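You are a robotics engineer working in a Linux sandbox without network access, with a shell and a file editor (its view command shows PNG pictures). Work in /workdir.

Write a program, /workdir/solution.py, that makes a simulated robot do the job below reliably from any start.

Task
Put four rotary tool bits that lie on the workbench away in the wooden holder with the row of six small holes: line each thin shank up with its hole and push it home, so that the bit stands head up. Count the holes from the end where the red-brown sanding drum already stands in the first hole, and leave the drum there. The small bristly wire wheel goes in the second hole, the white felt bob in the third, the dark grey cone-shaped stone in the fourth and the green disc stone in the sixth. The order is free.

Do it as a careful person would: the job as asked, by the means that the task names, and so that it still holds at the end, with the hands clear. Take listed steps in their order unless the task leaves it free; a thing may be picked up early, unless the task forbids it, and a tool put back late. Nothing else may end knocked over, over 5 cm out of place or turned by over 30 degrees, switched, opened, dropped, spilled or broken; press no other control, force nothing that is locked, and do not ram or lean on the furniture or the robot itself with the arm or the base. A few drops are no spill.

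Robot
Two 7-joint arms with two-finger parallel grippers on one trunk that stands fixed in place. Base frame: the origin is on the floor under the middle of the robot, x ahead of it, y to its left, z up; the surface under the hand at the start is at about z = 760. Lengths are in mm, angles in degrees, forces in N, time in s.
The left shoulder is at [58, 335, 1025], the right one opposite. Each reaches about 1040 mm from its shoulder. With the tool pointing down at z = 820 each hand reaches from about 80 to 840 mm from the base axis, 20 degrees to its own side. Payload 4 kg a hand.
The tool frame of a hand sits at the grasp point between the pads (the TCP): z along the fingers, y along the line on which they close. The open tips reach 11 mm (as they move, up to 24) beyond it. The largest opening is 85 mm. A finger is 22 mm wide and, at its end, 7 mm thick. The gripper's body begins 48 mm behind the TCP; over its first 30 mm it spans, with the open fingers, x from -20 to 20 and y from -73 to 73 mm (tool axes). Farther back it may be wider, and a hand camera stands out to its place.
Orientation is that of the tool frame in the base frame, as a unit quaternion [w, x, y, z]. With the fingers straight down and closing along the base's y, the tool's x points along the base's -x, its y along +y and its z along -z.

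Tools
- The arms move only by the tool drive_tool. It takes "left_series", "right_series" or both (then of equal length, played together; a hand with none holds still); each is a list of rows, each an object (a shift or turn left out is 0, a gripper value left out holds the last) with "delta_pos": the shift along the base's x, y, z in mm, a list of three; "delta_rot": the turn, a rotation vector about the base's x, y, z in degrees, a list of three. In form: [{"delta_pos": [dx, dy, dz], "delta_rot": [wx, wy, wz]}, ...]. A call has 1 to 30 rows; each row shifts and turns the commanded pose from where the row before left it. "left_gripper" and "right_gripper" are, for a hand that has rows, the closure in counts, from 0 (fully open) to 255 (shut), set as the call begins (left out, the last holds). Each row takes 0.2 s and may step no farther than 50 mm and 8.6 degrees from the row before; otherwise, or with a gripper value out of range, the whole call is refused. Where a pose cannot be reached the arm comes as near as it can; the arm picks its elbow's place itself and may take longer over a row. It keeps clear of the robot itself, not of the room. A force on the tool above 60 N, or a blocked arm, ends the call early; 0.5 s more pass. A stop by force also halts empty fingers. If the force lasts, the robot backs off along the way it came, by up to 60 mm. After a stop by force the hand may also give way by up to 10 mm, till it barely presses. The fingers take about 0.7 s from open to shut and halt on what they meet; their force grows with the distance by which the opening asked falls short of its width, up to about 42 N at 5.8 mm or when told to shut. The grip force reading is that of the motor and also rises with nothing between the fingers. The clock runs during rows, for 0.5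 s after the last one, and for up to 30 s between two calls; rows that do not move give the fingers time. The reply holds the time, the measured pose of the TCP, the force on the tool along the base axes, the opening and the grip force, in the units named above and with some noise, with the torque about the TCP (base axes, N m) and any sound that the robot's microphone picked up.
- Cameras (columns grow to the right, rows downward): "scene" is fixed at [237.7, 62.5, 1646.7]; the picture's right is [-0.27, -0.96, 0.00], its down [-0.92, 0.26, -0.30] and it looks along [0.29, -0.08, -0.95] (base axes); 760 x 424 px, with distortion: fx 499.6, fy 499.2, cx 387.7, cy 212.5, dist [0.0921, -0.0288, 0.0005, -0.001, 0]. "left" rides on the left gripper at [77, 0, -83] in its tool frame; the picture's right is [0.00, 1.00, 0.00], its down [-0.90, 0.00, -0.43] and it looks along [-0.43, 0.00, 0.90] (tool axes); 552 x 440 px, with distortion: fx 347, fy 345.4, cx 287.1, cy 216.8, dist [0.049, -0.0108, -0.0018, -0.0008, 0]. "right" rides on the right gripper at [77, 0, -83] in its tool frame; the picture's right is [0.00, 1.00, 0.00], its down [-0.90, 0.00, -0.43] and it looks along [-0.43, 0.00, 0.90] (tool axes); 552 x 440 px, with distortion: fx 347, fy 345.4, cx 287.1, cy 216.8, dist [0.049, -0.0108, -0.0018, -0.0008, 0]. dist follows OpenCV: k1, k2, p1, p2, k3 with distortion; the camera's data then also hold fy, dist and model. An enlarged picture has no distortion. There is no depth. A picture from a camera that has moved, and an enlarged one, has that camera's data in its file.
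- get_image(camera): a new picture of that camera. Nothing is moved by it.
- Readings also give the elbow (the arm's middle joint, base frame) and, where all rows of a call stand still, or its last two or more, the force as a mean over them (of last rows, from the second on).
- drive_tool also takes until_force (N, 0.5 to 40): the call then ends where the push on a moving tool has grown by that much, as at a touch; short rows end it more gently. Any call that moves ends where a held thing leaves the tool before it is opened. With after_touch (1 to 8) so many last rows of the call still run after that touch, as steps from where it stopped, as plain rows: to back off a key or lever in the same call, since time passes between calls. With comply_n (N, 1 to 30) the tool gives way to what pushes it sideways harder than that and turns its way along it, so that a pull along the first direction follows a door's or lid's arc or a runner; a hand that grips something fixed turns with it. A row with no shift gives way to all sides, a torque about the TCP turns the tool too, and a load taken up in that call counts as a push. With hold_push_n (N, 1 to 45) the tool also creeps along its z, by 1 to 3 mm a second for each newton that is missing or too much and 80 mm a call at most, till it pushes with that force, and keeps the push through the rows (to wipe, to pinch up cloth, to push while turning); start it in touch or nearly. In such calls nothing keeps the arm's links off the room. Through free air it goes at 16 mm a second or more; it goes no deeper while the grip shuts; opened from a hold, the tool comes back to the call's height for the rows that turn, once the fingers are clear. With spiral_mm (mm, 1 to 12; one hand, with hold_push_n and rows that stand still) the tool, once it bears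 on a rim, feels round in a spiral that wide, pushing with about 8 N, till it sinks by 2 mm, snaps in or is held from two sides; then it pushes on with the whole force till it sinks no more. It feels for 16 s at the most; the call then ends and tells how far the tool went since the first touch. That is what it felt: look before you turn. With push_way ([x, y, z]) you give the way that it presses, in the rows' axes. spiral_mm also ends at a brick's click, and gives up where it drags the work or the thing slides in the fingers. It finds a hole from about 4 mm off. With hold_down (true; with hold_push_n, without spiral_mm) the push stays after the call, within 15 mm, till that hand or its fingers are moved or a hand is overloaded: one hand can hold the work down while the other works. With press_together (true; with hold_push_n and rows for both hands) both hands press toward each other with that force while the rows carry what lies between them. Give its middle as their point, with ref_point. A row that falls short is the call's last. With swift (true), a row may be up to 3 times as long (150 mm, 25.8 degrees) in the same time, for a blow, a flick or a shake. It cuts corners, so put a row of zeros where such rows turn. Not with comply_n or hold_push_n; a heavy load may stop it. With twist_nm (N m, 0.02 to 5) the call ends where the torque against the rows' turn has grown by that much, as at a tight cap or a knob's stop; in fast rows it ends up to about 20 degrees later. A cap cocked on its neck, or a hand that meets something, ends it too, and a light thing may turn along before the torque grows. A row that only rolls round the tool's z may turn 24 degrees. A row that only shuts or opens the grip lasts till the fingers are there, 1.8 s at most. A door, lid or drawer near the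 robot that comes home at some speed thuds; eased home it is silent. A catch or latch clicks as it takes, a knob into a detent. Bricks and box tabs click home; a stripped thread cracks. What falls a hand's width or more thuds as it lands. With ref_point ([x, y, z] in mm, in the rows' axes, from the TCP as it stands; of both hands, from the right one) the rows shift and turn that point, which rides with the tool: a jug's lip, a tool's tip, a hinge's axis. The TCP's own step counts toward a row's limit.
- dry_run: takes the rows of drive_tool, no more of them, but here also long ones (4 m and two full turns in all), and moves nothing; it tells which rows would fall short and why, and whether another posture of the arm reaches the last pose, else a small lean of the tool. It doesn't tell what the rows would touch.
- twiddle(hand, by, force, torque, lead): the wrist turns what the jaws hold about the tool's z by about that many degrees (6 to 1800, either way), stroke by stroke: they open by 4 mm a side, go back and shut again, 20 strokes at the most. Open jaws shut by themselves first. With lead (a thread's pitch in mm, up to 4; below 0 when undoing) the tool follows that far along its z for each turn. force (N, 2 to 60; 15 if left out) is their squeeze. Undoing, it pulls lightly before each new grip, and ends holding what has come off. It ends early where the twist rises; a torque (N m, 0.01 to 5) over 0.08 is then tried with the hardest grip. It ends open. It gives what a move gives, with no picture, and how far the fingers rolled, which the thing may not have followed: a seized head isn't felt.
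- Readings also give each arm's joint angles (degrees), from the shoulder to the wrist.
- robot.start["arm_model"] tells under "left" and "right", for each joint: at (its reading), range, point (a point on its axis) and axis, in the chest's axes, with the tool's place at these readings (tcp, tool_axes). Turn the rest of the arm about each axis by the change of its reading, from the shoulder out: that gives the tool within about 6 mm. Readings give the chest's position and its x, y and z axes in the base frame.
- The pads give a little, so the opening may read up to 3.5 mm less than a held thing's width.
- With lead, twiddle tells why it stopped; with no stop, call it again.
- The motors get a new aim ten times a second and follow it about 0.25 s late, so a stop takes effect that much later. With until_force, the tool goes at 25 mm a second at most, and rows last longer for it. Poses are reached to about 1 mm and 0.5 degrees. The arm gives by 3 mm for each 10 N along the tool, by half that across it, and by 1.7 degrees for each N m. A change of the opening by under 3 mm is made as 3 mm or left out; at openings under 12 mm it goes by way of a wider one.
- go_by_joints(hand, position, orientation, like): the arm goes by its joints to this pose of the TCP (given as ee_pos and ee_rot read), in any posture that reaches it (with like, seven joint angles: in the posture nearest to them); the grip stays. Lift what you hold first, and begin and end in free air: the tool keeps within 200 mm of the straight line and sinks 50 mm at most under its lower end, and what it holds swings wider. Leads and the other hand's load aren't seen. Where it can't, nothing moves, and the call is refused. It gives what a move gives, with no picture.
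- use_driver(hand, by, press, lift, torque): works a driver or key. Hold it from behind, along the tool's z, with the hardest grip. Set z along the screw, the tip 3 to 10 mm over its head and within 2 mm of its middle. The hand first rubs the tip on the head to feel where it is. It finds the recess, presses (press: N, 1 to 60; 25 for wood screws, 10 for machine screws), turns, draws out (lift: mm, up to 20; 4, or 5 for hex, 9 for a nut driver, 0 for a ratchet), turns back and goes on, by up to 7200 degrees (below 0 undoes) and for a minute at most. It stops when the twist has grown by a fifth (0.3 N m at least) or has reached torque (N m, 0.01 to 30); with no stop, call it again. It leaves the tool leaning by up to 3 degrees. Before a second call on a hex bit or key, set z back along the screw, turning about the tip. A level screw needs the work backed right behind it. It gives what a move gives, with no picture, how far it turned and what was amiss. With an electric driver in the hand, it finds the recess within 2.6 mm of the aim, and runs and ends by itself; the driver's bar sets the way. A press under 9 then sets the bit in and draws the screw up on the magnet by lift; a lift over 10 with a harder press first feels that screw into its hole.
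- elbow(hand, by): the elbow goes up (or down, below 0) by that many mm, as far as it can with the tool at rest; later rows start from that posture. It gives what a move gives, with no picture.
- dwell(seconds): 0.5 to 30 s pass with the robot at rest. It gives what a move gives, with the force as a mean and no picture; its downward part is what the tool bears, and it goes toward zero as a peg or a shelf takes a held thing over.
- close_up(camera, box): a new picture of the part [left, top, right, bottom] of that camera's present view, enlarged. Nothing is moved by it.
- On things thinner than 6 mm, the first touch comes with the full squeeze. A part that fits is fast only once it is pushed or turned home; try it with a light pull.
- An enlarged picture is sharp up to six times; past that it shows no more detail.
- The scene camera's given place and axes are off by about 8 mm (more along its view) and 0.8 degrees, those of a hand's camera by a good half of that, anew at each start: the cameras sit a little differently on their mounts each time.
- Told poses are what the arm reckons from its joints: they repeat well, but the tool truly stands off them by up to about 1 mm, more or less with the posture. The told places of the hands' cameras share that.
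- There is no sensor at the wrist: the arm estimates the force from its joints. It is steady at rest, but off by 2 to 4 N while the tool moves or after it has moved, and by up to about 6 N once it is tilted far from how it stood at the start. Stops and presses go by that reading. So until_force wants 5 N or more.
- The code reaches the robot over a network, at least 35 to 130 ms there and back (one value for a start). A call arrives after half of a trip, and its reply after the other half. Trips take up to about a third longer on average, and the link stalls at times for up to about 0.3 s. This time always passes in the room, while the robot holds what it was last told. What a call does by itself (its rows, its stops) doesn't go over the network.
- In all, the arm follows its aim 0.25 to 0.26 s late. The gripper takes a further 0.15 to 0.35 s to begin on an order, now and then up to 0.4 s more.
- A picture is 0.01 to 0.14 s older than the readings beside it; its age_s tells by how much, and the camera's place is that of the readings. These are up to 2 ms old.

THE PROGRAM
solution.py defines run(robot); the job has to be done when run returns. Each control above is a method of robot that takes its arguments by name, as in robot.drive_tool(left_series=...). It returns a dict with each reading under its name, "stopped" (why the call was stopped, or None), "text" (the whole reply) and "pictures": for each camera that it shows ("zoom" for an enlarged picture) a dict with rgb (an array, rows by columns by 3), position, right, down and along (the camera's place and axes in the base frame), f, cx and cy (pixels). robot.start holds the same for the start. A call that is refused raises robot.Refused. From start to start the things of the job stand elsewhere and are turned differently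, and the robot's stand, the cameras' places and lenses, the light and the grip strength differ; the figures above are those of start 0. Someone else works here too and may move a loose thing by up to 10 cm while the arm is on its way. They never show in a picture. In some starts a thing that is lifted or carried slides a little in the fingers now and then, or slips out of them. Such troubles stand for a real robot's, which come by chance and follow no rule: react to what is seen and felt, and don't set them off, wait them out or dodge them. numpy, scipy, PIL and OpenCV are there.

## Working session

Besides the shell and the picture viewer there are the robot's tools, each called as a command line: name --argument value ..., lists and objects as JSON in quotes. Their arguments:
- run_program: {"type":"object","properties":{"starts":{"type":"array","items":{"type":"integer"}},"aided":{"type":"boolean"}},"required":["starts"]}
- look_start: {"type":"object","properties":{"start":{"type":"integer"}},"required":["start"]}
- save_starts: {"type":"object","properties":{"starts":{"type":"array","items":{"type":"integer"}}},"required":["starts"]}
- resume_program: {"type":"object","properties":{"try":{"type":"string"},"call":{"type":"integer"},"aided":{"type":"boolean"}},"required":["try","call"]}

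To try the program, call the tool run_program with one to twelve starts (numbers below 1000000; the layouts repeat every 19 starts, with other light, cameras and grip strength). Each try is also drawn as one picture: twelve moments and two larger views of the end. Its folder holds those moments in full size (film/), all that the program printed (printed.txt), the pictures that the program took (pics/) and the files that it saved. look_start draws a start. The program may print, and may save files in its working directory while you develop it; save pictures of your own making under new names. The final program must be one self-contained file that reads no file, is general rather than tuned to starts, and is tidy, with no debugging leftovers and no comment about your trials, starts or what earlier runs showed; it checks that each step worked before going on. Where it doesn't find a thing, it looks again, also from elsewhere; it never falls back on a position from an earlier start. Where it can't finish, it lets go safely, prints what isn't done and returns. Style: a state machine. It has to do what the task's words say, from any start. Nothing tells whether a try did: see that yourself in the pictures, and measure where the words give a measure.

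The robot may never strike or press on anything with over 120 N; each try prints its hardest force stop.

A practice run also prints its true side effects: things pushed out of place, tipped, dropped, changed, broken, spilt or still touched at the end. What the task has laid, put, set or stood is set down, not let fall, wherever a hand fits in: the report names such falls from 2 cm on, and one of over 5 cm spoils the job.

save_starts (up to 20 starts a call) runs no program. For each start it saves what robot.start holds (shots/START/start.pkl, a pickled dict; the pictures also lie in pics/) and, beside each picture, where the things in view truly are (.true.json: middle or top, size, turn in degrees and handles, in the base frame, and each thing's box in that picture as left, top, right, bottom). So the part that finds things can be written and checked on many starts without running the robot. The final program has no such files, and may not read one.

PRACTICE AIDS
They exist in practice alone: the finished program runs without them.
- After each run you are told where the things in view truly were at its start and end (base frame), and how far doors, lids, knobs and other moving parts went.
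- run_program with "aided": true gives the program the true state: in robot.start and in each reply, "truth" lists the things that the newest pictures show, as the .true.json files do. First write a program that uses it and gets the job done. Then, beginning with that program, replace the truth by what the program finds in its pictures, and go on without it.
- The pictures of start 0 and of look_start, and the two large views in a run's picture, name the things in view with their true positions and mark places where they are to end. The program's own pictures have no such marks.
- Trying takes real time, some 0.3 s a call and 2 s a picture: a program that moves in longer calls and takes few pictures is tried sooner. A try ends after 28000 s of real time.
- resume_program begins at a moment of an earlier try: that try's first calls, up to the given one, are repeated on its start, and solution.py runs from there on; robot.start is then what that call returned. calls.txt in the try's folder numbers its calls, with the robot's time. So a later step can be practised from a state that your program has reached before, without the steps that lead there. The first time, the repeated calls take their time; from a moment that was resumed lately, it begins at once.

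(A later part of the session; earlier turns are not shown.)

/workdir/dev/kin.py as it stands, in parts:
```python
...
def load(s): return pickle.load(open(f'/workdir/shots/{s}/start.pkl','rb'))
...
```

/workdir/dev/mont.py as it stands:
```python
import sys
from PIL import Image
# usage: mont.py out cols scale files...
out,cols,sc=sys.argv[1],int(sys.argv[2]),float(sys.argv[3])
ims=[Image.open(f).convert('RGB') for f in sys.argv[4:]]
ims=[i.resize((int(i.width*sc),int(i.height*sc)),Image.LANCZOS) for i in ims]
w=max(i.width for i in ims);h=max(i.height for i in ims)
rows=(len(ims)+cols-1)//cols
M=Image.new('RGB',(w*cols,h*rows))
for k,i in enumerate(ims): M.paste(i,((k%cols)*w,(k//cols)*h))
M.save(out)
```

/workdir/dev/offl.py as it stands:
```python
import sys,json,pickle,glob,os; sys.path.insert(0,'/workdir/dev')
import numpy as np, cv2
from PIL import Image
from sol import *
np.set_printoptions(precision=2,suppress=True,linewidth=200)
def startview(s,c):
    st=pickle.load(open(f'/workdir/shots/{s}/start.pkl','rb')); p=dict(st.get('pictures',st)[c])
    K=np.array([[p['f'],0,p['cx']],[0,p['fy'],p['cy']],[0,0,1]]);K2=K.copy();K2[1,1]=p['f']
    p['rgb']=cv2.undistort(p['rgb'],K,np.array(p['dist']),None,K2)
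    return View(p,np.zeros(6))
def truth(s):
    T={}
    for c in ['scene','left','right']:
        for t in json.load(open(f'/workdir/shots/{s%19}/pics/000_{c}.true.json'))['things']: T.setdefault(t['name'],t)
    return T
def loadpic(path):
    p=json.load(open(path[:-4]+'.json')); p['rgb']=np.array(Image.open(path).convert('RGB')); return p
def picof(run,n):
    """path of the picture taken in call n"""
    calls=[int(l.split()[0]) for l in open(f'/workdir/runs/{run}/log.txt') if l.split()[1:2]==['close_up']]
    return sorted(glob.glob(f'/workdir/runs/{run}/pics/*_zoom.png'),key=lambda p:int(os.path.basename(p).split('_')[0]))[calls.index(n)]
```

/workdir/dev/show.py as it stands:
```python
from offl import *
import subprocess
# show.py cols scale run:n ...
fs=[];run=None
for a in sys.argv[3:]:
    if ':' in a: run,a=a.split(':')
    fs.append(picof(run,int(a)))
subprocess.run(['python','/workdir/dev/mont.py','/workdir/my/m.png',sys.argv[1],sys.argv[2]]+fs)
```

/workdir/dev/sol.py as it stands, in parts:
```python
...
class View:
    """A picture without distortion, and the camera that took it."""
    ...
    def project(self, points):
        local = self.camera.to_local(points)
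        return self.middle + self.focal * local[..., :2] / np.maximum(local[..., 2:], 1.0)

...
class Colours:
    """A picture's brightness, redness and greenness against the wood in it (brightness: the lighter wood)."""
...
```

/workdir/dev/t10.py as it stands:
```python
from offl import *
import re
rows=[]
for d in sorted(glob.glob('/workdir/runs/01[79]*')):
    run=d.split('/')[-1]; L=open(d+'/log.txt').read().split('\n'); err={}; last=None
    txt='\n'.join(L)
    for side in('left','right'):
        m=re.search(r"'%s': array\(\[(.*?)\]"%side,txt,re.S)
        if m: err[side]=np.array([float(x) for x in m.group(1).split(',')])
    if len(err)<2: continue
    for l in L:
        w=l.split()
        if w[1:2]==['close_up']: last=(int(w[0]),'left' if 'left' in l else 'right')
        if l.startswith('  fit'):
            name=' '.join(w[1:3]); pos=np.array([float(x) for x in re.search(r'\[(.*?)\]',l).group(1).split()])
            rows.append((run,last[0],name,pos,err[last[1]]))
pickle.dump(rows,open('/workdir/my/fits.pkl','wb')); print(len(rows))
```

run_program --starts '[19,20,22]'

```text
start 19: the program ran to its end; ended at 931 s after 580 calls; force stops 0; side effects: none; picture: runs/021_start19/film.png
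truly, at the start (base frame, mm): wire brush wheel middle [463.0, 25.0, 779.0], turned -126.0 degrees; bit holder second hole top [640.0, 148.0, 765.0], turned -90.0 degrees; felt polishing bob middle [520.0, 120.0, 766.0], turned 0.0 degrees; bit holder third hole top [640.0, 116.0, 765.0], turned -90.0 degrees; cone grinding stone middle [555.0, 0.0, 765.0], turned -90.0 degrees; bit holder fourth hole top [640.0, 84.0, 765.0], turned -90.0 degrees; disc grinding stone middle [598.0, -120.0, 766.0], turned -90.0 degrees; bit holder sixth hole top [640.0, 20.0, 765.0], turned -90.0 degrees; sanding drum middle [640.0, 180.0, 786.0], turned -90.0 degrees; wood scrap middle [705.0, -220.0, 769.0], turned -70.0 degrees; engraving burr middle [529.0, -400.0, 762.0], turned -90.0 degrees; drill bit middle [571.0, -410.0, 761.0], turned -90.0 degrees; bit holder middle [640.0, 100.0, 771.0], turned -90.0 degrees; pine offcut middle [710.0, -360.0, 769.0], turned -87.0 degrees; depth guide thumb screw middle [839.0, -102.0, 819.0], turned to 0.0 degrees (shut 0.0, open 180.0); shaft lock button middle [832.0, -74.0, 806.0], slid to -0.0 (shut 0.0, open 3.0)
truly, at the end (base frame, mm): wire brush wheel middle [640.0, 148.0, 784.0], turned 29.0 degrees; bit holder second hole top [640.0, 148.0, 765.0], turned -90.0 degrees; felt polishing bob middle [641.0, 116.0, 785.0], turned 137.0 degrees; bit holder third hole top [640.0, 116.0, 765.0], turned -90.0 degrees; cone grinding stone middle [640.0, 85.0, 790.0], turned -12.0 degrees; bit holder fourth hole top [640.0, 84.0, 765.0], turned -90.0 degrees; disc grinding stone middle [639.0, 20.0, 784.0], turned -7.0 degrees; bit holder sixth hole top [640.0, 20.0, 765.0], turned -90.0 degrees; pencil middle [480.0, -500.0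, 764.0], turned -90.0 degrees; engraving burr middle [529.0, -400.0, 762.0], turned -90.0 degrees; drill bit middle [571.0, -410.0, 761.0], turned -90.0 degrees; pine offcut middle [710.0, -360.0, 769.0], turned -87.0 degrees; rotary tool cord middle [776.0, 448.0, 767.0]; sanding drum middle [639.0, 181.0, 787.0], turned -90.0 degrees; hand brush middle [835.0, -520.0, 799.0], turned -86.0 degrees; wood scrap middle [705.0, -220.0, 769.0], turned -70.0 degrees
truly, parts that move: depth guide thumb screw turns from 0 (shut) to 180 (open) degrees: 0 at the start, 0 to 0 on the way, 0 at the end; shaft lock button slides from 0 (shut) to 3 (open) mm: -0 at the start, -0 to -0 on the way, -0 at the end; rotary tool speed dial turns from 0 (shut) to 180 (open) degrees: 120 at the start, 120 to 120 on the way, 120 at the end; rotary tool power switch slides from 0 (shut) to 13 (open) mm: 0 at the start, 0 to 0 on the way, -0 at the end; g clamp screw bar turns from 0 (shut) to -200 (open) degrees: 0 at the start, 0 to 0 on the way, 0 at the end; depth guide bell slides from 0 (shut) to 12 (open) mm: -0 at the start, -0 to -0 on the way, -0 at the end
carry: practice drop
the wire wheel stands in hole 2
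the felt bob stands in hole 3
carry: practice drop
the cone stone stands in hole 4
carry: practice drop
the disc stone stands in hole 6

start 20: the program ran to its end; ended at 678 s after 442 calls; force stops 0; side effects: none; picture: runs/021_start20/film.png
truly, at the start (base frame, mm): wire brush wheel middle [513.0, 194.0, 779.0], turned -141.0 degrees; bit holder second hole top [590.0, 48.0, 765.0], turned -90.0 degrees; felt polishing bob middle [470.0, 20.0, 766.0], turned 0.0 degrees; bit holder third hole top [590.0, 16.0, 765.0], turned -90.0 degrees; cone grinding stone middle [505.0, -100.0, 765.0], turned -90.0 degrees; bit holder fourth hole top [590.0, -16.0, 765.0], turned -90.0 degrees; disc grinding stone middle [548.0, -220.0, 766.0], turned -90.0 degrees; bit holder sixth hole top [590.0, -80.0, 765.0], turned -90.0 degrees; wood scrap middle [655.0, -320.0, 769.0], turned -70.0 degrees; sanding drum middle [590.0, 80.0, 786.0], turned -90.0 degrees; bit holder middle [590.0, 0.0, 771.0], turned -90.0 degrees; depth guide thumb screw middle [789.0, -202.0, 819.0], turned to 0.0 degrees (shut 0.0, open 180.0); engraving burr middle [479.0, -500.0, 762.0], turned -90.0 degrees; shaft lock button middle [782.0, -174.0, 806.0], slid to -0.0 (shut 0.0, open 3.0); rotary tool power switch middle [762.0, -94.0, 815.0], slid to 0.0 (shut 0.0, open 13.0); drill bit middle [521.0, -510.0, 761.0], turned -90.0 degrees
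truly, at the end (base frame, mm): wire brush wheel middle [591.0, 49.0, 785.0], turned 62.0 degrees; bit holder second hole top [590.0, 48.0, 765.0], turned -90.0 degrees; felt polishing bob middle [590.0, 16.0, 785.0], turned 100.0 degrees; bit holder third hole top [590.0, 16.0, 765.0], turned -90.0 degrees; cone grinding stone middle [590.0, -17.0, 790.0], turned -91.0 degrees; bit holder fourth hole top [590.0, -16.0, 765.0], turned -90.0 degrees; disc grinding stone middle [590.0, -81.0, 784.0], turned -82.0 degrees; bit holder sixth hole top [590.0, -80.0, 765.0], turned -90.0 degrees; drill bit middle [521.0, -510.0, 761.0], turned -90.0 degrees; engraving burr middle [479.0, -500.0, 762.0], turned -90.0 degrees; pencil middle [430.0, -600.0, 764.0], turned -90.0 degrees; pine offcut middle [660.0, -460.0, 769.0], turned -87.0 degrees; g clamp screw bar middle [643.0, -634.0, 771.0], turned to 0.0 degrees (shut 0.0, open -200.0); wood scrap middle [655.0, -320.0, 769.0], turned -70.0 degrees; rotary tool cord middle [726.0, 347.0, 767.0]; g clamp pad middle [643.0, -709.0, 771.0], slid to 0.0 (shut -39.0, open 39.0)
truly, parts that move: depth guide thumb screw turns from 0 (shut) to 180 (open) degrees: 0 at the start, 0 to 0 on the way, 0 at the end; shaft lock button slides from 0 (shut) to 3 (open) mm: -0 at the start, -0 to -0 on the way, -0 at the end; rotary tool power switch slides from 0 (shut) to 13 (open) mm: 0 at the start, 0 to 0 on the way, 0 at the end; g clamp screw bar turns from 0 (shut) to -200 (open) degrees: 0 at the start, 0 to 0 on the way, 0 at the end; rotary tool speed dial turns from 0 (shut) to 180 (open) degrees: 120 at the start, 120 to 120 on the way, 120 at the end; depth guide bell slides from 0 (shut) to 12 (open) mm: -0 at the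 start, -0 to -0 on the way, -0 at the end; g clamp pad slides from -39 (shut) to 39 (open) mm: 0 at the start, 0 to 0 on the way, 0 at the end
the wire wheel stands in hole 2
carry: practice drop
the felt bob stands in hole 3
carry: practice drop
the cone stone stands in hole 4
carry: practice drop
the disc stone stands in hole 6

start 22: the program ran to its end; ended at 1476 s after 1833 calls; force stops 0; side effects: none; picture: runs/021_start22/film.png
truly, at the start (base frame, mm): wire brush wheel middle [353.0, 324.0, 779.0], turned -56.0 degrees; bit holder second hole top [590.0, 148.0, 765.0], turned -90.0 degrees; felt polishing bob middle [470.0, 120.0, 766.0], turned 0.0 degrees; bit holder third hole top [590.0, 116.0, 765.0], turned -90.0 degrees; cone grinding stone middle [505.0, 0.0, 765.0], turned -90.0 degrees; bit holder fourth hole top [590.0, 84.0, 765.0], turned -90.0 degrees; disc grinding stone middle [548.0, -120.0, 766.0], turned -90.0 degrees; bit holder sixth hole top [590.0, 20.0, 765.0], turned -90.0 degrees; sanding drum middle [590.0, 180.0, 786.0], turned -90.0 degrees; rotary tool cord middle [726.0, 447.0, 767.0]; bit holder middle [590.0, 100.0, 771.0], turned -90.0 degrees; wood scrap middle [655.0, -220.0, 769.0], turned -70.0 degrees; engraving burr middle [479.0, -400.0, 762.0], turned -90.0 degrees; drill bit middle [521.0, -410.0, 761.0], turned -90.0 degrees; depth guide thumb screw middle [789.0, -102.0, 819.0], turned to 0.0 degrees (shut 0.0, open 180.0); rotary tool power switch middle [762.0, 6.0, 815.0], slid to 0.0 (shut 0.0, open 13.0)
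truly, at the end (base frame, mm): wire brush wheel middle [353.0, 324.0, 779.0], turned -56.0 degrees; bit holder second hole top [590.0, 147.0, 765.0], turned -90.0 degrees; felt polishing bob middle [589.0, 117.0, 785.0], turned 122.0 degrees; bit holder third hole top [590.0, 115.0, 765.0], turned -90.0 degrees; cone grinding stone middle [589.0, 82.0, 791.0], turned -52.0 degrees; bit holder fourth hole top [590.0, 83.0, 765.0], turned -90.0 degrees; disc grinding stone middle [598.0, 109.0, 801.0], turned 97.0 degrees; bit holder sixth hole top [590.0, 19.0, 765.0], turned -90.0 degrees; drill bit middle [521.0, -410.0, 761.0], turned -90.0 degrees; pencil middle [430.0, -500.0, 764.0], turned -90.0 degrees; engraving burr middle [479.0, -400.0, 762.0], turned -90.0 degrees; g clamp screw bar middle [643.0, -534.0, 771.0], turned to 0.0 degrees (shut 0.0, open -200.0); g clamp pad middle [643.0, -609.0, 771.0], slid to 0.0 (shut -39.0, open 39.0); pine offcut middle [660.0, -360.0, 769.0], turned -87.0 degrees; g clamp middle [672.0, -608.0, 771.0], turned -90.0 degrees; rotary tool cord middle [726.0, 447.0, 767.0]
truly, parts that move: depth guide thumb screw turns from 0 (shut) to 180 (open) degrees: 0 at the start, 0 to 0 on the way, 0 at the end; rotary tool power switch slides from 0 (shut) to 13 (open) mm: 0 at the start, 0 to 0 on the way, 0 at the end; rotary tool speed dial turns from 0 (shut) to 180 (open) degrees: 120 at the start, 120 to 120 on the way, 120 at the end; shaft lock button slides from 0 (shut) to 3 (open) mm: -0 at the start, -0 to -0 on the way, -0 at the end; g clamp screw bar turns from 0 (shut) to -200 (open) degrees: 0 at the start, 0 to 0 on the way, 0 at the end; depth guide bell slides from 0 (shut) to 12 (open) mm: -0 at the start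, -0 to -0 on the way, -0 at the end; g clamp pad slides from -39 (shut) to 39 (open) mm: 0 at the start, 0 to 0 on the way, 0 at the end
nudge: the fingers do not get at the wire wheel
nudge: the fingers do not get at the wire wheel
nudge: the fingers do not get at the wire wheel
nudge: the fingers do not get at the wire wheel
nudge: the fingers do not get at the wire wheel
carry: practice drop
the felt bob stands in hole 3
carry: practice drop
the cone stone stands in hole 4
carry: practice drop
find: the disc stone was not found
find: the disc stone was not found
nudge: the fingers do not get at the disc stone
nudge: the fingers do not get at the disc stone
nudge: the fingers do not get at the wire wheel
nudge: the fingers do not get at the wire wheel
nudge: the fingers do not get at the wire wheel
nudge: the fingers do not get at the wire wheel
nudge: the fingers do not get at the wire wheel
nudge: the fingers do not get at the disc stone
nudge: the fingers do not get at the disc stone
nudge: the fingers do not get at the disc stone
nudge: the fingers do not get at the disc stone
find: the disc stone was not found
not done: the wire wheel is not in hole 2
not done: the disc stone is not in hole 6
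```

```bash
cd /workdir; python dev/summ.py 021; sed -n '44,110p' runs/021_start22/log.txt | grep -v "close_up.*box': \[[1-9]" | cut -c1-150
```

```text
021_start19 pics 100 swings 3 finds 12 inspects 1
     !! trouble far
     !! drop at [614.1  -31.59 856.06] [-0.46  0.84  0.28]
     carry: practice drop
     == nudge wire wheel 
     == set_down wire wheel 
     offset [ 1.99 -0.44 -0.  ] 0.89 0.73
     !! trouble relay
     == set_down felt bob 
     !! trouble near
     !! drop at [596.68 126.41 866.34] [-0.29  0.58  0.76]
     carry: practice drop
     == set_down cone stone 
     !! trouble far
     !! drop at [699.41 250.24 849.34] [0.11 0.17 0.98]
     carry: practice drop
     == set_down disc stone 
     seen dhead [ 0.41 -5.18 -0.12] dtip [ 0.77 -4.34 -0.11] tip [ 1.58 -4.47 11.02] tilt 1.5 plain [0.61, 0.53]
021_start20 pics 88 swings 0 finds 8 inspects 1
     !! trouble relay
     == set_down wire wheel 
     offset [2.   0.38 0.  ] 0.88 0.63
     !! trouble top
     !! drop at [576.92  39.39 856.72] [0.45 0.7  0.55]
     carry: practice drop
     offset [ 1.52 -2.05  0.  ] 0.88 0.24
     seen dhead [-0.88  3.56  0.12] dtip [-0.6   4.83  0.14] tip [-1.36  5.22 11.45] tilt 2.0 plain [0.64, 0.53]
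     !! trouble far
     !! drop at [565.94  27.3  842.59] [-0.96 -0.27  0.07]
     carry: practice drop
     offset [ 2.69  1.94 -0.  ] 0.82 0.66
     seen dhead [-0.29  6.07 -0.04] dtip [ 0.27  6.07 -0.04] tip [ 1.31  6.31 10.81] tilt 0.8 plain [0.87, 0.85]
     !! trouble top
     !! drop at [583.84 -39.71 867.69] [-0.8   0.46  0.38]
     carry: practice drop
021_start22 pics 968 swings 15 finds 26 inspects 1
     == nudge wire wheel 
     nudge: the fingers do not get at the wire wheel
     == nudge wire wheel 
     nudge: the fingers do not get at the wire wheel
     == nudge wire wheel 
     nudge: the fingers do not get at the wire wheel
     == nudge wire wheel 
     nudge: the fingers do not get at the wire wheel
     == nudge wire wheel 
     nudge: the fingers do not get at the wire wheel
     !! trouble near
     !! drop at [644.63  67.72 846.9 ] [-0.36 -0.92  0.17]
     carry: practice drop
     == set_down felt bob 
     !! trouble far
     !! drop at [637.56 353.74 846.43] [0.37 0.24 0.9 ]
     carry: practice drop
     == set_down cone stone 
     !! trouble top
     !! drop at [588.37  87.65 838.04] [-0.5  -0.86 -0.03]
     carry: practice drop
     find: the disc stone was not found
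     find: the disc stone was not found
     == nudge disc stone 
     nudge: the fingers do not get at the disc stone
     == nudge disc stone 
     nudge: the fingers do not get at the disc stone
     == nudge wire wheel 
     nudge: the fingers do not get at the wire wheel
     == nudge wire wheel 
     nudge: the fingers do not get at the wire wheel
     == nudge wire wheel 
     nudge: the fingers do not get at the wire wheel
     == nudge wire wheel 
     nudge: the fingers do not get at the wire wheel
     == nudge wire wheel 
     nudge: the fingers do not get at the wire wheel
     == nudge disc stone 
     nudge: the fingers do not get at the disc stone
     == nudge disc stone 
     nudge: the fingers do not get at the disc stone
     == nudge disc stone 
     nudge: the fingers do not get at the disc stone
     == nudge disc stone 
     nudge: the fingers do not get at the disc stone
     find: the disc stone was not found
     not done: the wire wheel is not in hole 2
     not done: the disc stone is not in hole 6
55 close_up {'camera': 'left', 'box': [0, 0, 552, 440]}
  fit cone stone 1 [515.3    1.78 778.82] az 0 el 25 ['0.87 0.63']
  fit felt bob 1 [464.41 102.35 779.95] az -87 el -8 ['0.89 0.62']
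  fit disc stone 1 [ 557.99 -114.17  780.77] az 19 el 51 ['0.88 0.81']
60 close_up {'camera': 'left', 'box': [0, 0, 124, 99]}
61 close_up {'camera': 'left', 'box': [0, 0, 125, 99]}
63 t77.4 drive l 14 {} [ 509.3  479.8 1010.1] [-0. 85.] gap 85.2 F [-1.4  1.   0.9] J [-15  21   7  88  -4  67  23]  
64 dry right hand would fall short: row 20, 21 (row 20: the arm would meet the other arm; short by 28.0 mm and 2.0 degrees; no clear posture reaches t
65 dry right hand would fall short: row 14, 15, 16, 17, 18, 19, 20, 21, 22, 23, 24, 25, 26 (row 14: joint 6, 7 at its end (1 is at the shoulder); shor
67 dry right hand would fall short: row 20, 21 (row 20: the arm would meet the other arm; short by 28.0 mm and 2.0 degrees; no clear posture reaches t
68 dry right hand would fall short: row 14, 15, 16, 17, 18, 19, 20, 21, 22, 23, 24, 25, 26 (row 14: joint 6, 7 at its end (1 is at the shoulder); shor
71 t83.3 drive l 22 {} [ 303.1 -299.3  991.3] [ 0. 51.] gap 85.2 F [-0.2  2.  -1.7] J [ 82  51 -10  50  47  82 -96]  
72 close_up {'camera': 'left', 'box': [0, 0, 552, 440]}
78 close_up {'camera': 'left', 'box': [0, 43, 133, 149]}
80 dry left hand would fall short: row 14, 15, 16, 17, 18, 19, 20, 21, 22 (row 14: joint 4 at its end (1 is at the shoulder); short by 38.0 mm and 0.0
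81 dry left hand would fall short: row 21, 22, 23, 24, 25, 26 (row 21: joint 6, 7 at its end (1 is at the shoulder); short by 32.0 mm and 15.0 degrees
82 t85.3 drive l 1 {} [ 303.  -299.4 1009. ] [ 0. 51.] gap 85.2 F [-0.9  1.9 -2.1] J [ 82  50 -10  48  47  84 -94]  
83 t96.3 go_by l 0 {'hand': 'left'} [ 303.9  580.1 1010.5] [-0. 52.] gap 85.2 F [-0.6  2.3 -0.8] J [-104    2  -26  126  -47   54  108]  
84 t97.3 drive l 2 {} [303.8 580.5 991. ] [ 0. 51.] gap 85.2 F [-0.1  3.3 -0.5] J [-104    4  -26  129  -50   50  112]  
85 close_up {'camera': 'left', 'box': [0, 0, 552, 440]}
95 close_up {'camera': 'left', 'box': [0, 45, 133, 151]}
96 close_up {'camera': 'left', 'box': [0, 23, 131, 128]}
98 close_up {'camera': 'left', 'box': [0, 0, 124, 99]}
== find wire wheel 
99 dry left hand would fall short: row 4, 5, 6, 7, 8, 9, 10, 11, 12, 14 (row 4: joint 4 at its end (1 is at the shoulder); short by 7.0 mm and 0.0 deg
100 dry left hand would fall short: row 18, 19, 20, 21, 22, 23, 24, 25, 26 (row 18: joint 6, 7 at its end (1 is at the shoulder); short by 23.0 mm and
101 t100.1 drive l 1 {} [ 303.4  580.7 1009.7] [ 0. 51.] gap 85.2 F [ 1.   2.6 -1.7] J [-104    2  -25  127  -48   54  108]  
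102 t111.7 go_by l 0 {'hand': 'left'} [ 303.5   10.5 1010. ] [-0. 51.] gap 85.2 F [ 0.5  2.  -2.1] J [  89   10    9  117   46   56 -107]  
103 t112.7 drive l 2 {} [304.   11.  991.6] [-0. 52.] gap 85.2 F [-2.3  1.8 -1.2] J [  88   11    9  119   48   52 -110]  
104 close_up {'camera': 'left', 'box': [0, 0, 552, 440]}
109 close_up {'camera': 'left', 'box': [0, 0, 125, 100]}
111 t117.6 drive l 14 {} [ 509.7  480.4 1009.4] [ 0. 85.] gap 85.2 F [-1.1  2.5 -0.7] J [ 16  27  54  89 -26  72  42]  
112 dry right hand would fall short: row 19, 20, 21 (row 19: the arm would meet the other arm; short by 32.0 mm and 2.0 degrees; no clear posture reac
113 dry right hand would fall short: row 14, 15, 16, 17, 18, 19, 20, 21, 22, 23, 24, 25, 26 (row 14: joint 6, 7 at its end (1 is at the shoulder); sho
115 dry right hand would fall short: row 19, 20, 21 (row 19: the arm would meet the other arm; short by 32.0 mm and 2.0 degrees; no clear posture reac
116 dry right hand would fall short: row 14, 15, 16, 17, 18, 19, 20, 21, 22, 23, 24, 25, 26 (row 14: joint 6, 7 at its end (1 is at the shoulder); sho
119 t124.0 drive l 22 {} [ 303.7 -298.8  991. ] [ 0. 52.] gap 85.2 F [-0.9  3.7 -2.3] J [ 93  51  21  52  22  74 -86]  
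120 close_up {'camera': 'left', 'box': [0, 0, 552, 440]}
```

View /workdir/runs/021_start22/film.png

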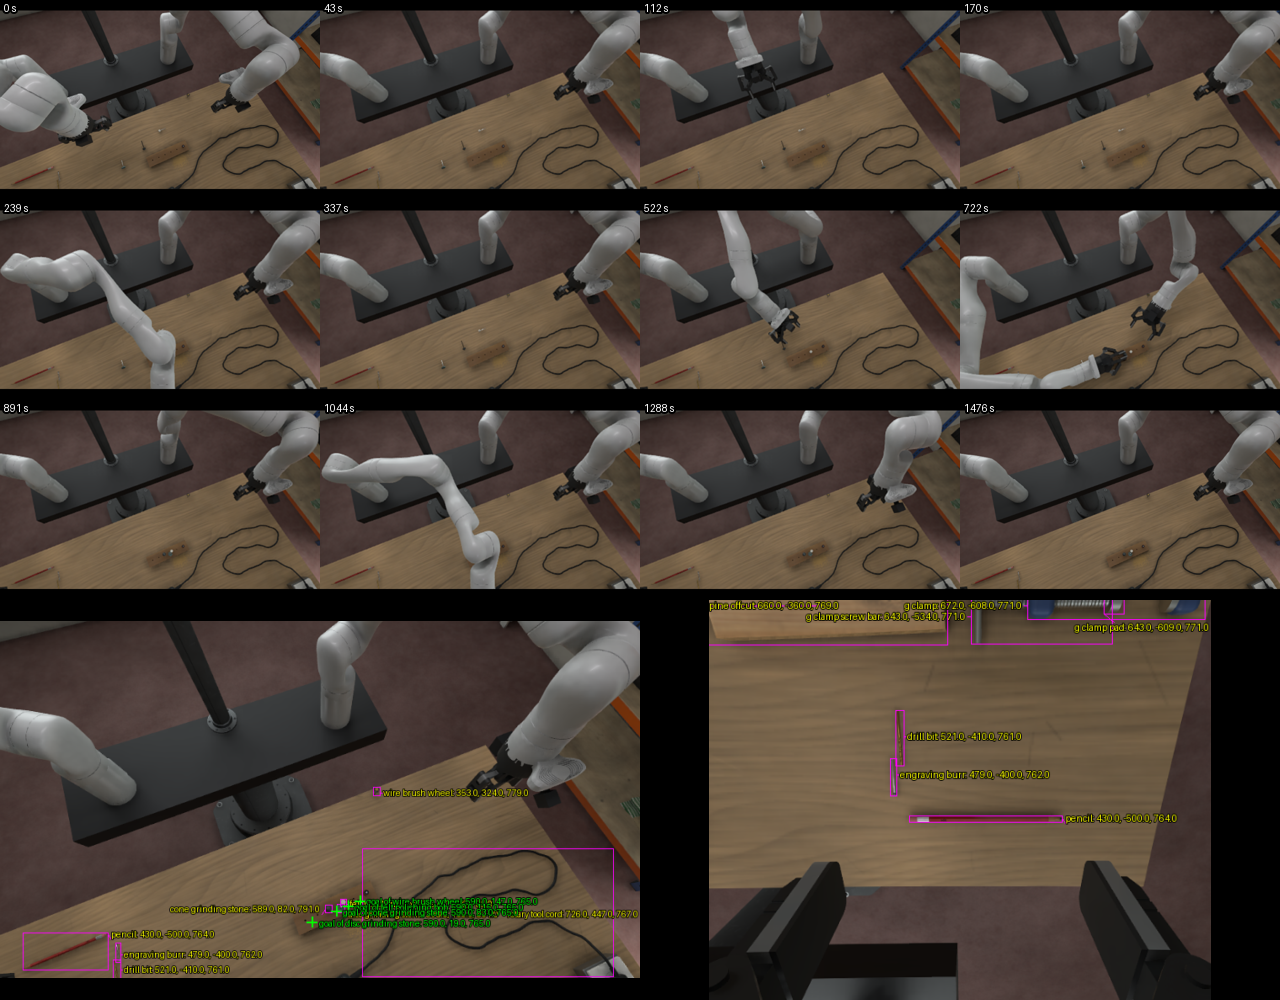

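```bash
cd /workdir; grep -n "fit wire wheel 2" -B1 runs/021_start22/log.txt | cut -c1-140 | head -12; grep -n "fit disc stone 2" -B1 runs/021_start22/log.txt | cut -c1-140 | sed -n 1,40p | grep -v "^--"; cd dev; python - <<'EOF'
from offl import *
for s in range(19):
    T=truth(s); w=T['wire brush wheel']['centre']; h=T['bit holder']['centre']; print(s,h[:2],w[0]-h[0],w[1]-h[1],end=' | ')
EOF
```

```text
175-190 close_up {'camera': 'right', 'box': [177, 196, 398, 372]}
176:  fit wire wheel 2 [918.16 -58.03 766.89] az 6 el 52 ['0.57 0.26', '0.62 0.22']
--
199-211 close_up {'camera': 'right', 'box': [178, 130, 396, 304]}
200:  fit wire wheel 2 [919.66 -57.22 764.58] az -16 el 53 ['0.64 0.03', '0.64 0.30']
--
223-232 close_up {'camera': 'right', 'box': [179, 130, 395, 302]}
224:  fit wire wheel 2 [918.87 -57.51 765.59] az 12 el 56 ['0.68 0.07', '0.59 0.16']
--
247-253 close_up {'camera': 'right', 'box': [179, 130, 396, 303]}
248:  fit wire wheel 2 [919.97 -57.09 764.08] az -16 el 53 ['0.64 0.03', '0.64 0.27']
--
580-568 close_up {'camera': 'right', 'box': [177, 194, 398, 370]}
581:  fit disc stone 2 [ 566.47 -118.5   768.69] az 0 el 14 ['0.89 0.81', '0.88 0.73']
977-993 close_up {'camera': 'left', 'box': [176, 195, 396, 371]}
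978:  fit disc stone 2 [596.56 110.23 785.91] az 135 el -89 ['0.73 0.41', '0.78 0.47']
1083-1106 close_up {'camera': 'left', 'box': [176, 196, 397, 372]}
1084:  fit disc stone 2 [596.8  110.05 785.27] az -180 el -89 ['0.75 0.36', '0.80 0.47']
1309-1324 close_up {'camera': 'left', 'box': [177, 195, 399, 373]}
1310:  fit disc stone 2 [596.34 109.8  785.56] az -180 el -89 ['0.75 0.37', '0.79 0.46']
1418-1440 close_up {'camera': 'left', 'box': [178, 196, 399, 372]}
1419:  fit disc stone 2 [596.64 110.06 785.64] az -180 el -89 ['0.74 0.40', '0.80 0.48']
1528-1557 close_up {'camera': 'left', 'box': [176, 197, 398, 374]}
1529:  fit disc stone 2 [596.7  109.86 785.46] az -180 el -89 ['0.75 0.41', '0.80 0.46']
1636-1672 close_up {'camera': 'left', 'box': [176, 195, 397, 371]}
1637:  fit disc stone 2 [596.74 109.89 785.73] az -180 el -89 ['0.75 0.40', '0.81 0.48']
0 [640.0, 100.0] -177.0 -75.0 | 1 [590.0, 0.0] -77.0 194.0 | 2 [640.0, 50.0] -54.0 -36.0 | 3 [590.0, 100.0] -237.0 224.0 | 4 [590.0, 0.0] -213.0 -22.0 | 5 [590.0, 100.0] -38.0 278.0 | 6 [590.0, 50.0] -64.0 244.0 | 7 [590.0, 50.0] -146.0 256.0 | 8 [590.0, 100.0] -9.0 293.0 | 9 [540.0, 50.0] -206.0 -45.0 | 10 [540.0, 50.0] -233.0 139.0 | 11 [590.0, 100.0] -144.0 -76.0 | 12 [640.0, 0.0] -140.0 235.0 | 13 [590.0, 50.0] -154.0 73.0 | 14 [640.0, 50.0] -229.0 217.0 | 15 [640.0, 0.0] -25.0 184.0 | 16 [540.0, 50.0] -14.0 138.0 | 17 [540.0, 100.0] -117.0 96.0 | 18 [540.0, 100.0] -88.0 323.0 | 
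```

```bash
cd /workdir; python dev/show.py 3 0.75 021_start22:186 190 989 993 1102 1106 2>&1 | tail -3; grep -n "close_up" runs/021_start22/log.txt | awk -F'[: ]' '$1>165 && $1<177 || $1>968 && $1<979' | cut -c1-90
```

```text
    return sorted(glob.glob(f'/workdir/runs/{run}/pics/*_zoom.png'),key=lambda p:int(os.path.basename(p).split('_')[0]))[calls.index(n)]
                                                                                                                         ~~~~~~~~~~~^^^
ValueError: 186 is not in list
168:182 close_up {'camera': 'left', 'box': [155, 18, 421, 231]}
175:190 close_up {'camera': 'right', 'box': [177, 196, 398, 372]}
969:985 close_up {'camera': 'left', 'box': [411, 80, 552, 193]}
971:986 close_up {'camera': 'left', 'box': [295, 308, 410, 399]}
972:987 close_up {'camera': 'left', 'box': [443, 353, 552, 440]}
974:990 close_up {'camera': 'left', 'box': [155, 20, 420, 231]}
977:993 close_up {'camera': 'left', 'box': [176, 195, 396, 371]}
```

```bash
cd /workdir; python dev/show.py 2 0.9 021_start22:182 190 990 993
```

```text
(no output)
```

View /workdir/my/m.png

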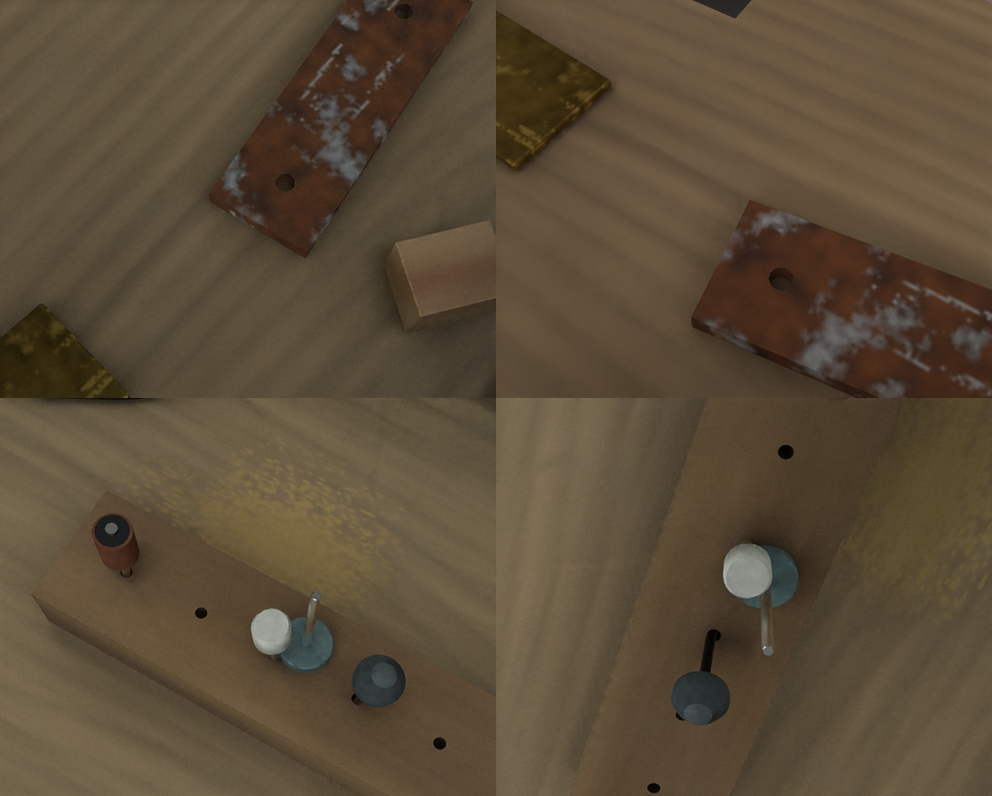

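```bash
cd /workdir/dev; cat > t16.py <<'EOF'
from offl import *
import re
out={}
for d in sorted(glob.glob('/workdir/runs/019*')+glob.glob('/workdir/runs/02*')):
    if not os.path.exists(d+'/log.txt'): continue
    L=open(d+'/log.txt').read().split('\n'); s=int(d.split('start')[1]); T=truth(s); seen=set(); moved=[]
    for i,l in enumerate(L):
        w=l.split()
        if l.startswith('  fit') and w[3]=='2':
            pos=np.array([float(x) for x in re.search(r'\[(.*?)\]',l).group(1).split()]); el=int(re.search(r'el (-?\d+)',l).group(1))
            m=[[float(y) for y in x.split()] for x in re.findall(r"'(.*?)'",l)]
            nxt=L[i+1][:9]
            out.setdefault(w[1],[]).append((min(x[0] for x in m),max(x[1] for x in m),el,pos,nxt,d[-11:]))
            if nxt=='== take '+w[1][0] and w[1] not in seen:
                seen.add(w[1]); t=[v for k,v in T.items() if k.startswith(w[1]) and 'hole' not in k][0]
                if np.linalg.norm((pos-t['centre'])[:2])>22: moved.append((w[1],np.round(pos-t['centre'])))
    if moved: print(d,'moved',moved)
for k,v in out.items():
    v.sort(key=lambda x:x[0]); print(k,len(v))
    for x in v[:14]: print('   ',*x)
EOF
python t16.py
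```

```text
wire 42
    0.57 0.26 2 [918.16 -58.03 766.89] == nudge  021_start22
    0.59 0.16 2 [918.87 -57.51 765.59] == nudge  021_start22
    0.6 0.16 2 [918.78 -57.57 765.67] == nudge  021_start22
    0.61 0.16 2 [918.84 -57.46 764.81] == nudge  021_start22
    0.62 0.3 2 [919.55 -57.25 765.49] == nudge  021_start22
    0.62 0.29 2 [919.75 -56.94 764.44] == nudge  021_start22
    0.62 0.29 2 [919.35 -57.34 765.08] == nudge  021_start22
    0.63 0.27 2 [919.87 -56.72 763.75] == nudge  021_start22
    0.64 0.3 2 [919.66 -57.22 764.58] == nudge  021_start22
    0.64 0.27 2 [919.97 -57.09 764.08] == nudge  021_start22
    0.7 0.82 2 [398.88   8.9  772.12] == take w 021_start20
    0.74 0.87 2 [625.07 -26.75 769.64] == nudge  021_start19
    0.74 0.64 2 [527.61  -5.72 769.3 ] == take w 021_start19
    0.77 0.85 2 [545.49 212.47 770.88] == take w 021_start19
felt 35
    0.82 0.35 -89 [641.37  67.79 766.28] == take f 021_start22
    0.83 0.91 0 [519.77 103.86 767.47] == take f 021_start19
    0.85 0.8 0 [469.34 105.11 766.88] == take f 021_start22
    0.86 0.69 3 [ 530.79 -376.95  768.64] == take f /019_start9
    0.87 0.76 -5 [470.66 104.52 766.11] == take f /019_start5
    0.87 0.76 -4 [469.81  55.13 766.69] == take f /019_start7
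    0.87 0.32 80 [591.04 114.53 801.64] ## the fe /019_start8
    0.87 0.78 -4 [520.08  54.12 765.5 ] == take f 020_start14
    0.88 0.74 -2 [469.62 105.75 767.02] == take f /019_start3
    0.88 0.76 -1 [469.25  54.56 767.19] == take f /019_start6
    0.88 0.21 89 [590.63  65.89 801.74] ## the fe /019_start7
    0.88 0.75 -3 [471.03 103.63 765.51] == take f /019_start8
    0.88 0.76 -2 [419.57  54.38 768.35] == take f /019_start9
    0.88 0.76 -3 [469.66 103.97 767.05] == take f 020_start11
cone 52
    0.73 0.57 -64 [538.8   33.09 806.37] ## the co /019_start9
    0.74 0.58 -64 [586.58  85.17 807.53] ## the co 020_start11
    0.77 0.72 2 [671.68 392.76 768.75] == take c 021_start22
    0.82 0.69 12 [522.18 -50.36 770.04] == take c /019_start7
    0.82 0.67 9 [503.6   42.12 771.97] == take c 021_start20
    0.83 0.73 10 [522.38  -0.39 768.57] == take c /019_start3
    0.83 0.73 10 [522.19  -1.21 768.85] == take c /019_start8
    0.83 0.72 10 [572.7  -49.2  767.07] == take c 020_start14
    0.83 0.68 11 [521.17   0.53 769.86] == take c 021_start22
    0.83 0.69 10 [468.1  100.18 768.56] == take c 021_start22
    0.84 0.74 11 [522.62   0.52 768.69] == take c /019_start5
    0.84 0.69 11 [520.41 -50.86 767.98] == take c /019_start6
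    0.84 0.69 11 [470.73 -50.44 767.12] == take c /019_start9
    0.84 0.73 10 [571.24 -99.8  769.26] == take c 020_start12
disc 38
    0.73 0.47 -89 [596.56 110.23 785.91] == nudge  021_start22
    0.74 0.48 -89 [596.64 110.06 785.64] == nudge  021_start22
    0.75 0.47 -89 [596.8  110.05 785.27] == nudge  021_start22
    0.75 0.46 -89 [596.34 109.8  785.56] == nudge  021_start22
    0.75 0.46 -89 [596.7  109.86 785.46] == nudge  021_start22
    0.75 0.48 -89 [596.74 109.89 785.73] == nudge  021_start22
    0.77 0.87 8 [716.21 271.41 770.47] == take d 021_start19
    0.86 0.79 14 [ 565.91 -119.98  769.15] == take d /019_start5
    0.87 0.77 14 [ 564.68 -120.82  769.52] == take d 020_start11
    0.87 0.77 14 [ 616.12 -169.92  768.51] == take d 020_start14
    0.88 0.79 14 [ 615.51 -220.16  769.01] == take d 020_start12
    0.88 0.76 14 [ 614.19 -221.03  770.22] == take d 020_start15
    0.88 0.78 14 [ 564.8  -218.86  769.51] == take d 021_start20
    0.88 0.81 14 [ 566.47 -118.5   768.69] == take d 021_start22
```

```bash
cd /workdir/dev; sed -i "s/glob.glob('\/workdir\/runs\/01\[79\]\*')/glob.glob('\/workdir\/runs\/019*')+glob.glob('\/workdir\/runs\/02[01]*')/" t10.py; python t10.py; cat > t11.py <<'EOF'
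from offl import *
import offl,functools
rows=pickle.load(open('/workdir/my/fits.pkl','rb')); out=[]
for run,n,name,pos,err in rows:
    if name!='wire wheel': continue
    v=View(loadpic(picof(run,n)),err); c=Colours(v)
    pixel, scale = v.project(pos), v.scale(pos)
    r_, c_ = np.indices(c.grey.shape); d=np.hypot(c_ - pixel[0], r_ - pixel[1])/scale
    ring=(d>12)&(d<16)
    out.append((round(float(np.percentile(c.tints[...,1][ring],70)),2),run[4:],int(pos[0]),int(pos[2])))
out.sort(); print([o[0] for o in out if o[2]<720]); print([o for o in out if o[2]>=720][::3])
EOF
python t11.py
```

```text
460
[-0.01, -0.01, -0.01, -0.01, -0.0, -0.0, -0.0, 0.0, 0.0, 0.0, 0.0, -0.0, -0.0, 0.0, 0.0, -0.0, -0.0, -0.0, 0.0, 0.0, 0.0, 0.0, 0.0, 0.0, -0.0, 0.0, 0.0, 0.01, 0.01, 0.01, 0.01, 0.01, 0.01, 0.01, 0.01, 0.01, 0.01, 0.01, 0.01, 0.01, 0.01, 0.01, 0.01, 0.01, 0.02, 0.02, 0.02, 0.02, 0.02, 0.02, 0.03, 0.03, 0.03, 0.03, 0.03, 0.04, 0.04, 0.04, 0.04, 0.04, 0.04, 0.04, 0.04, 0.05, 0.05, 0.05, 0.05, 0.05, 0.05, 0.05, 0.06, 0.06, 0.06, 0.07, 0.07, 0.08, 0.09, 0.1]
[(-0.1, 'start6', 736, 781), (0.22, 'start22', 919, 763), (0.23, 'start22', 919, 765), (0.24, 'start22', 918, 765), (0.25, 'start22', 913, 780), (0.25, 'start22', 918, 765), (0.26, 'start22', 913, 780), (0.27, 'start22', 910, 780), (0.3, 'start22', 918, 766)]
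```

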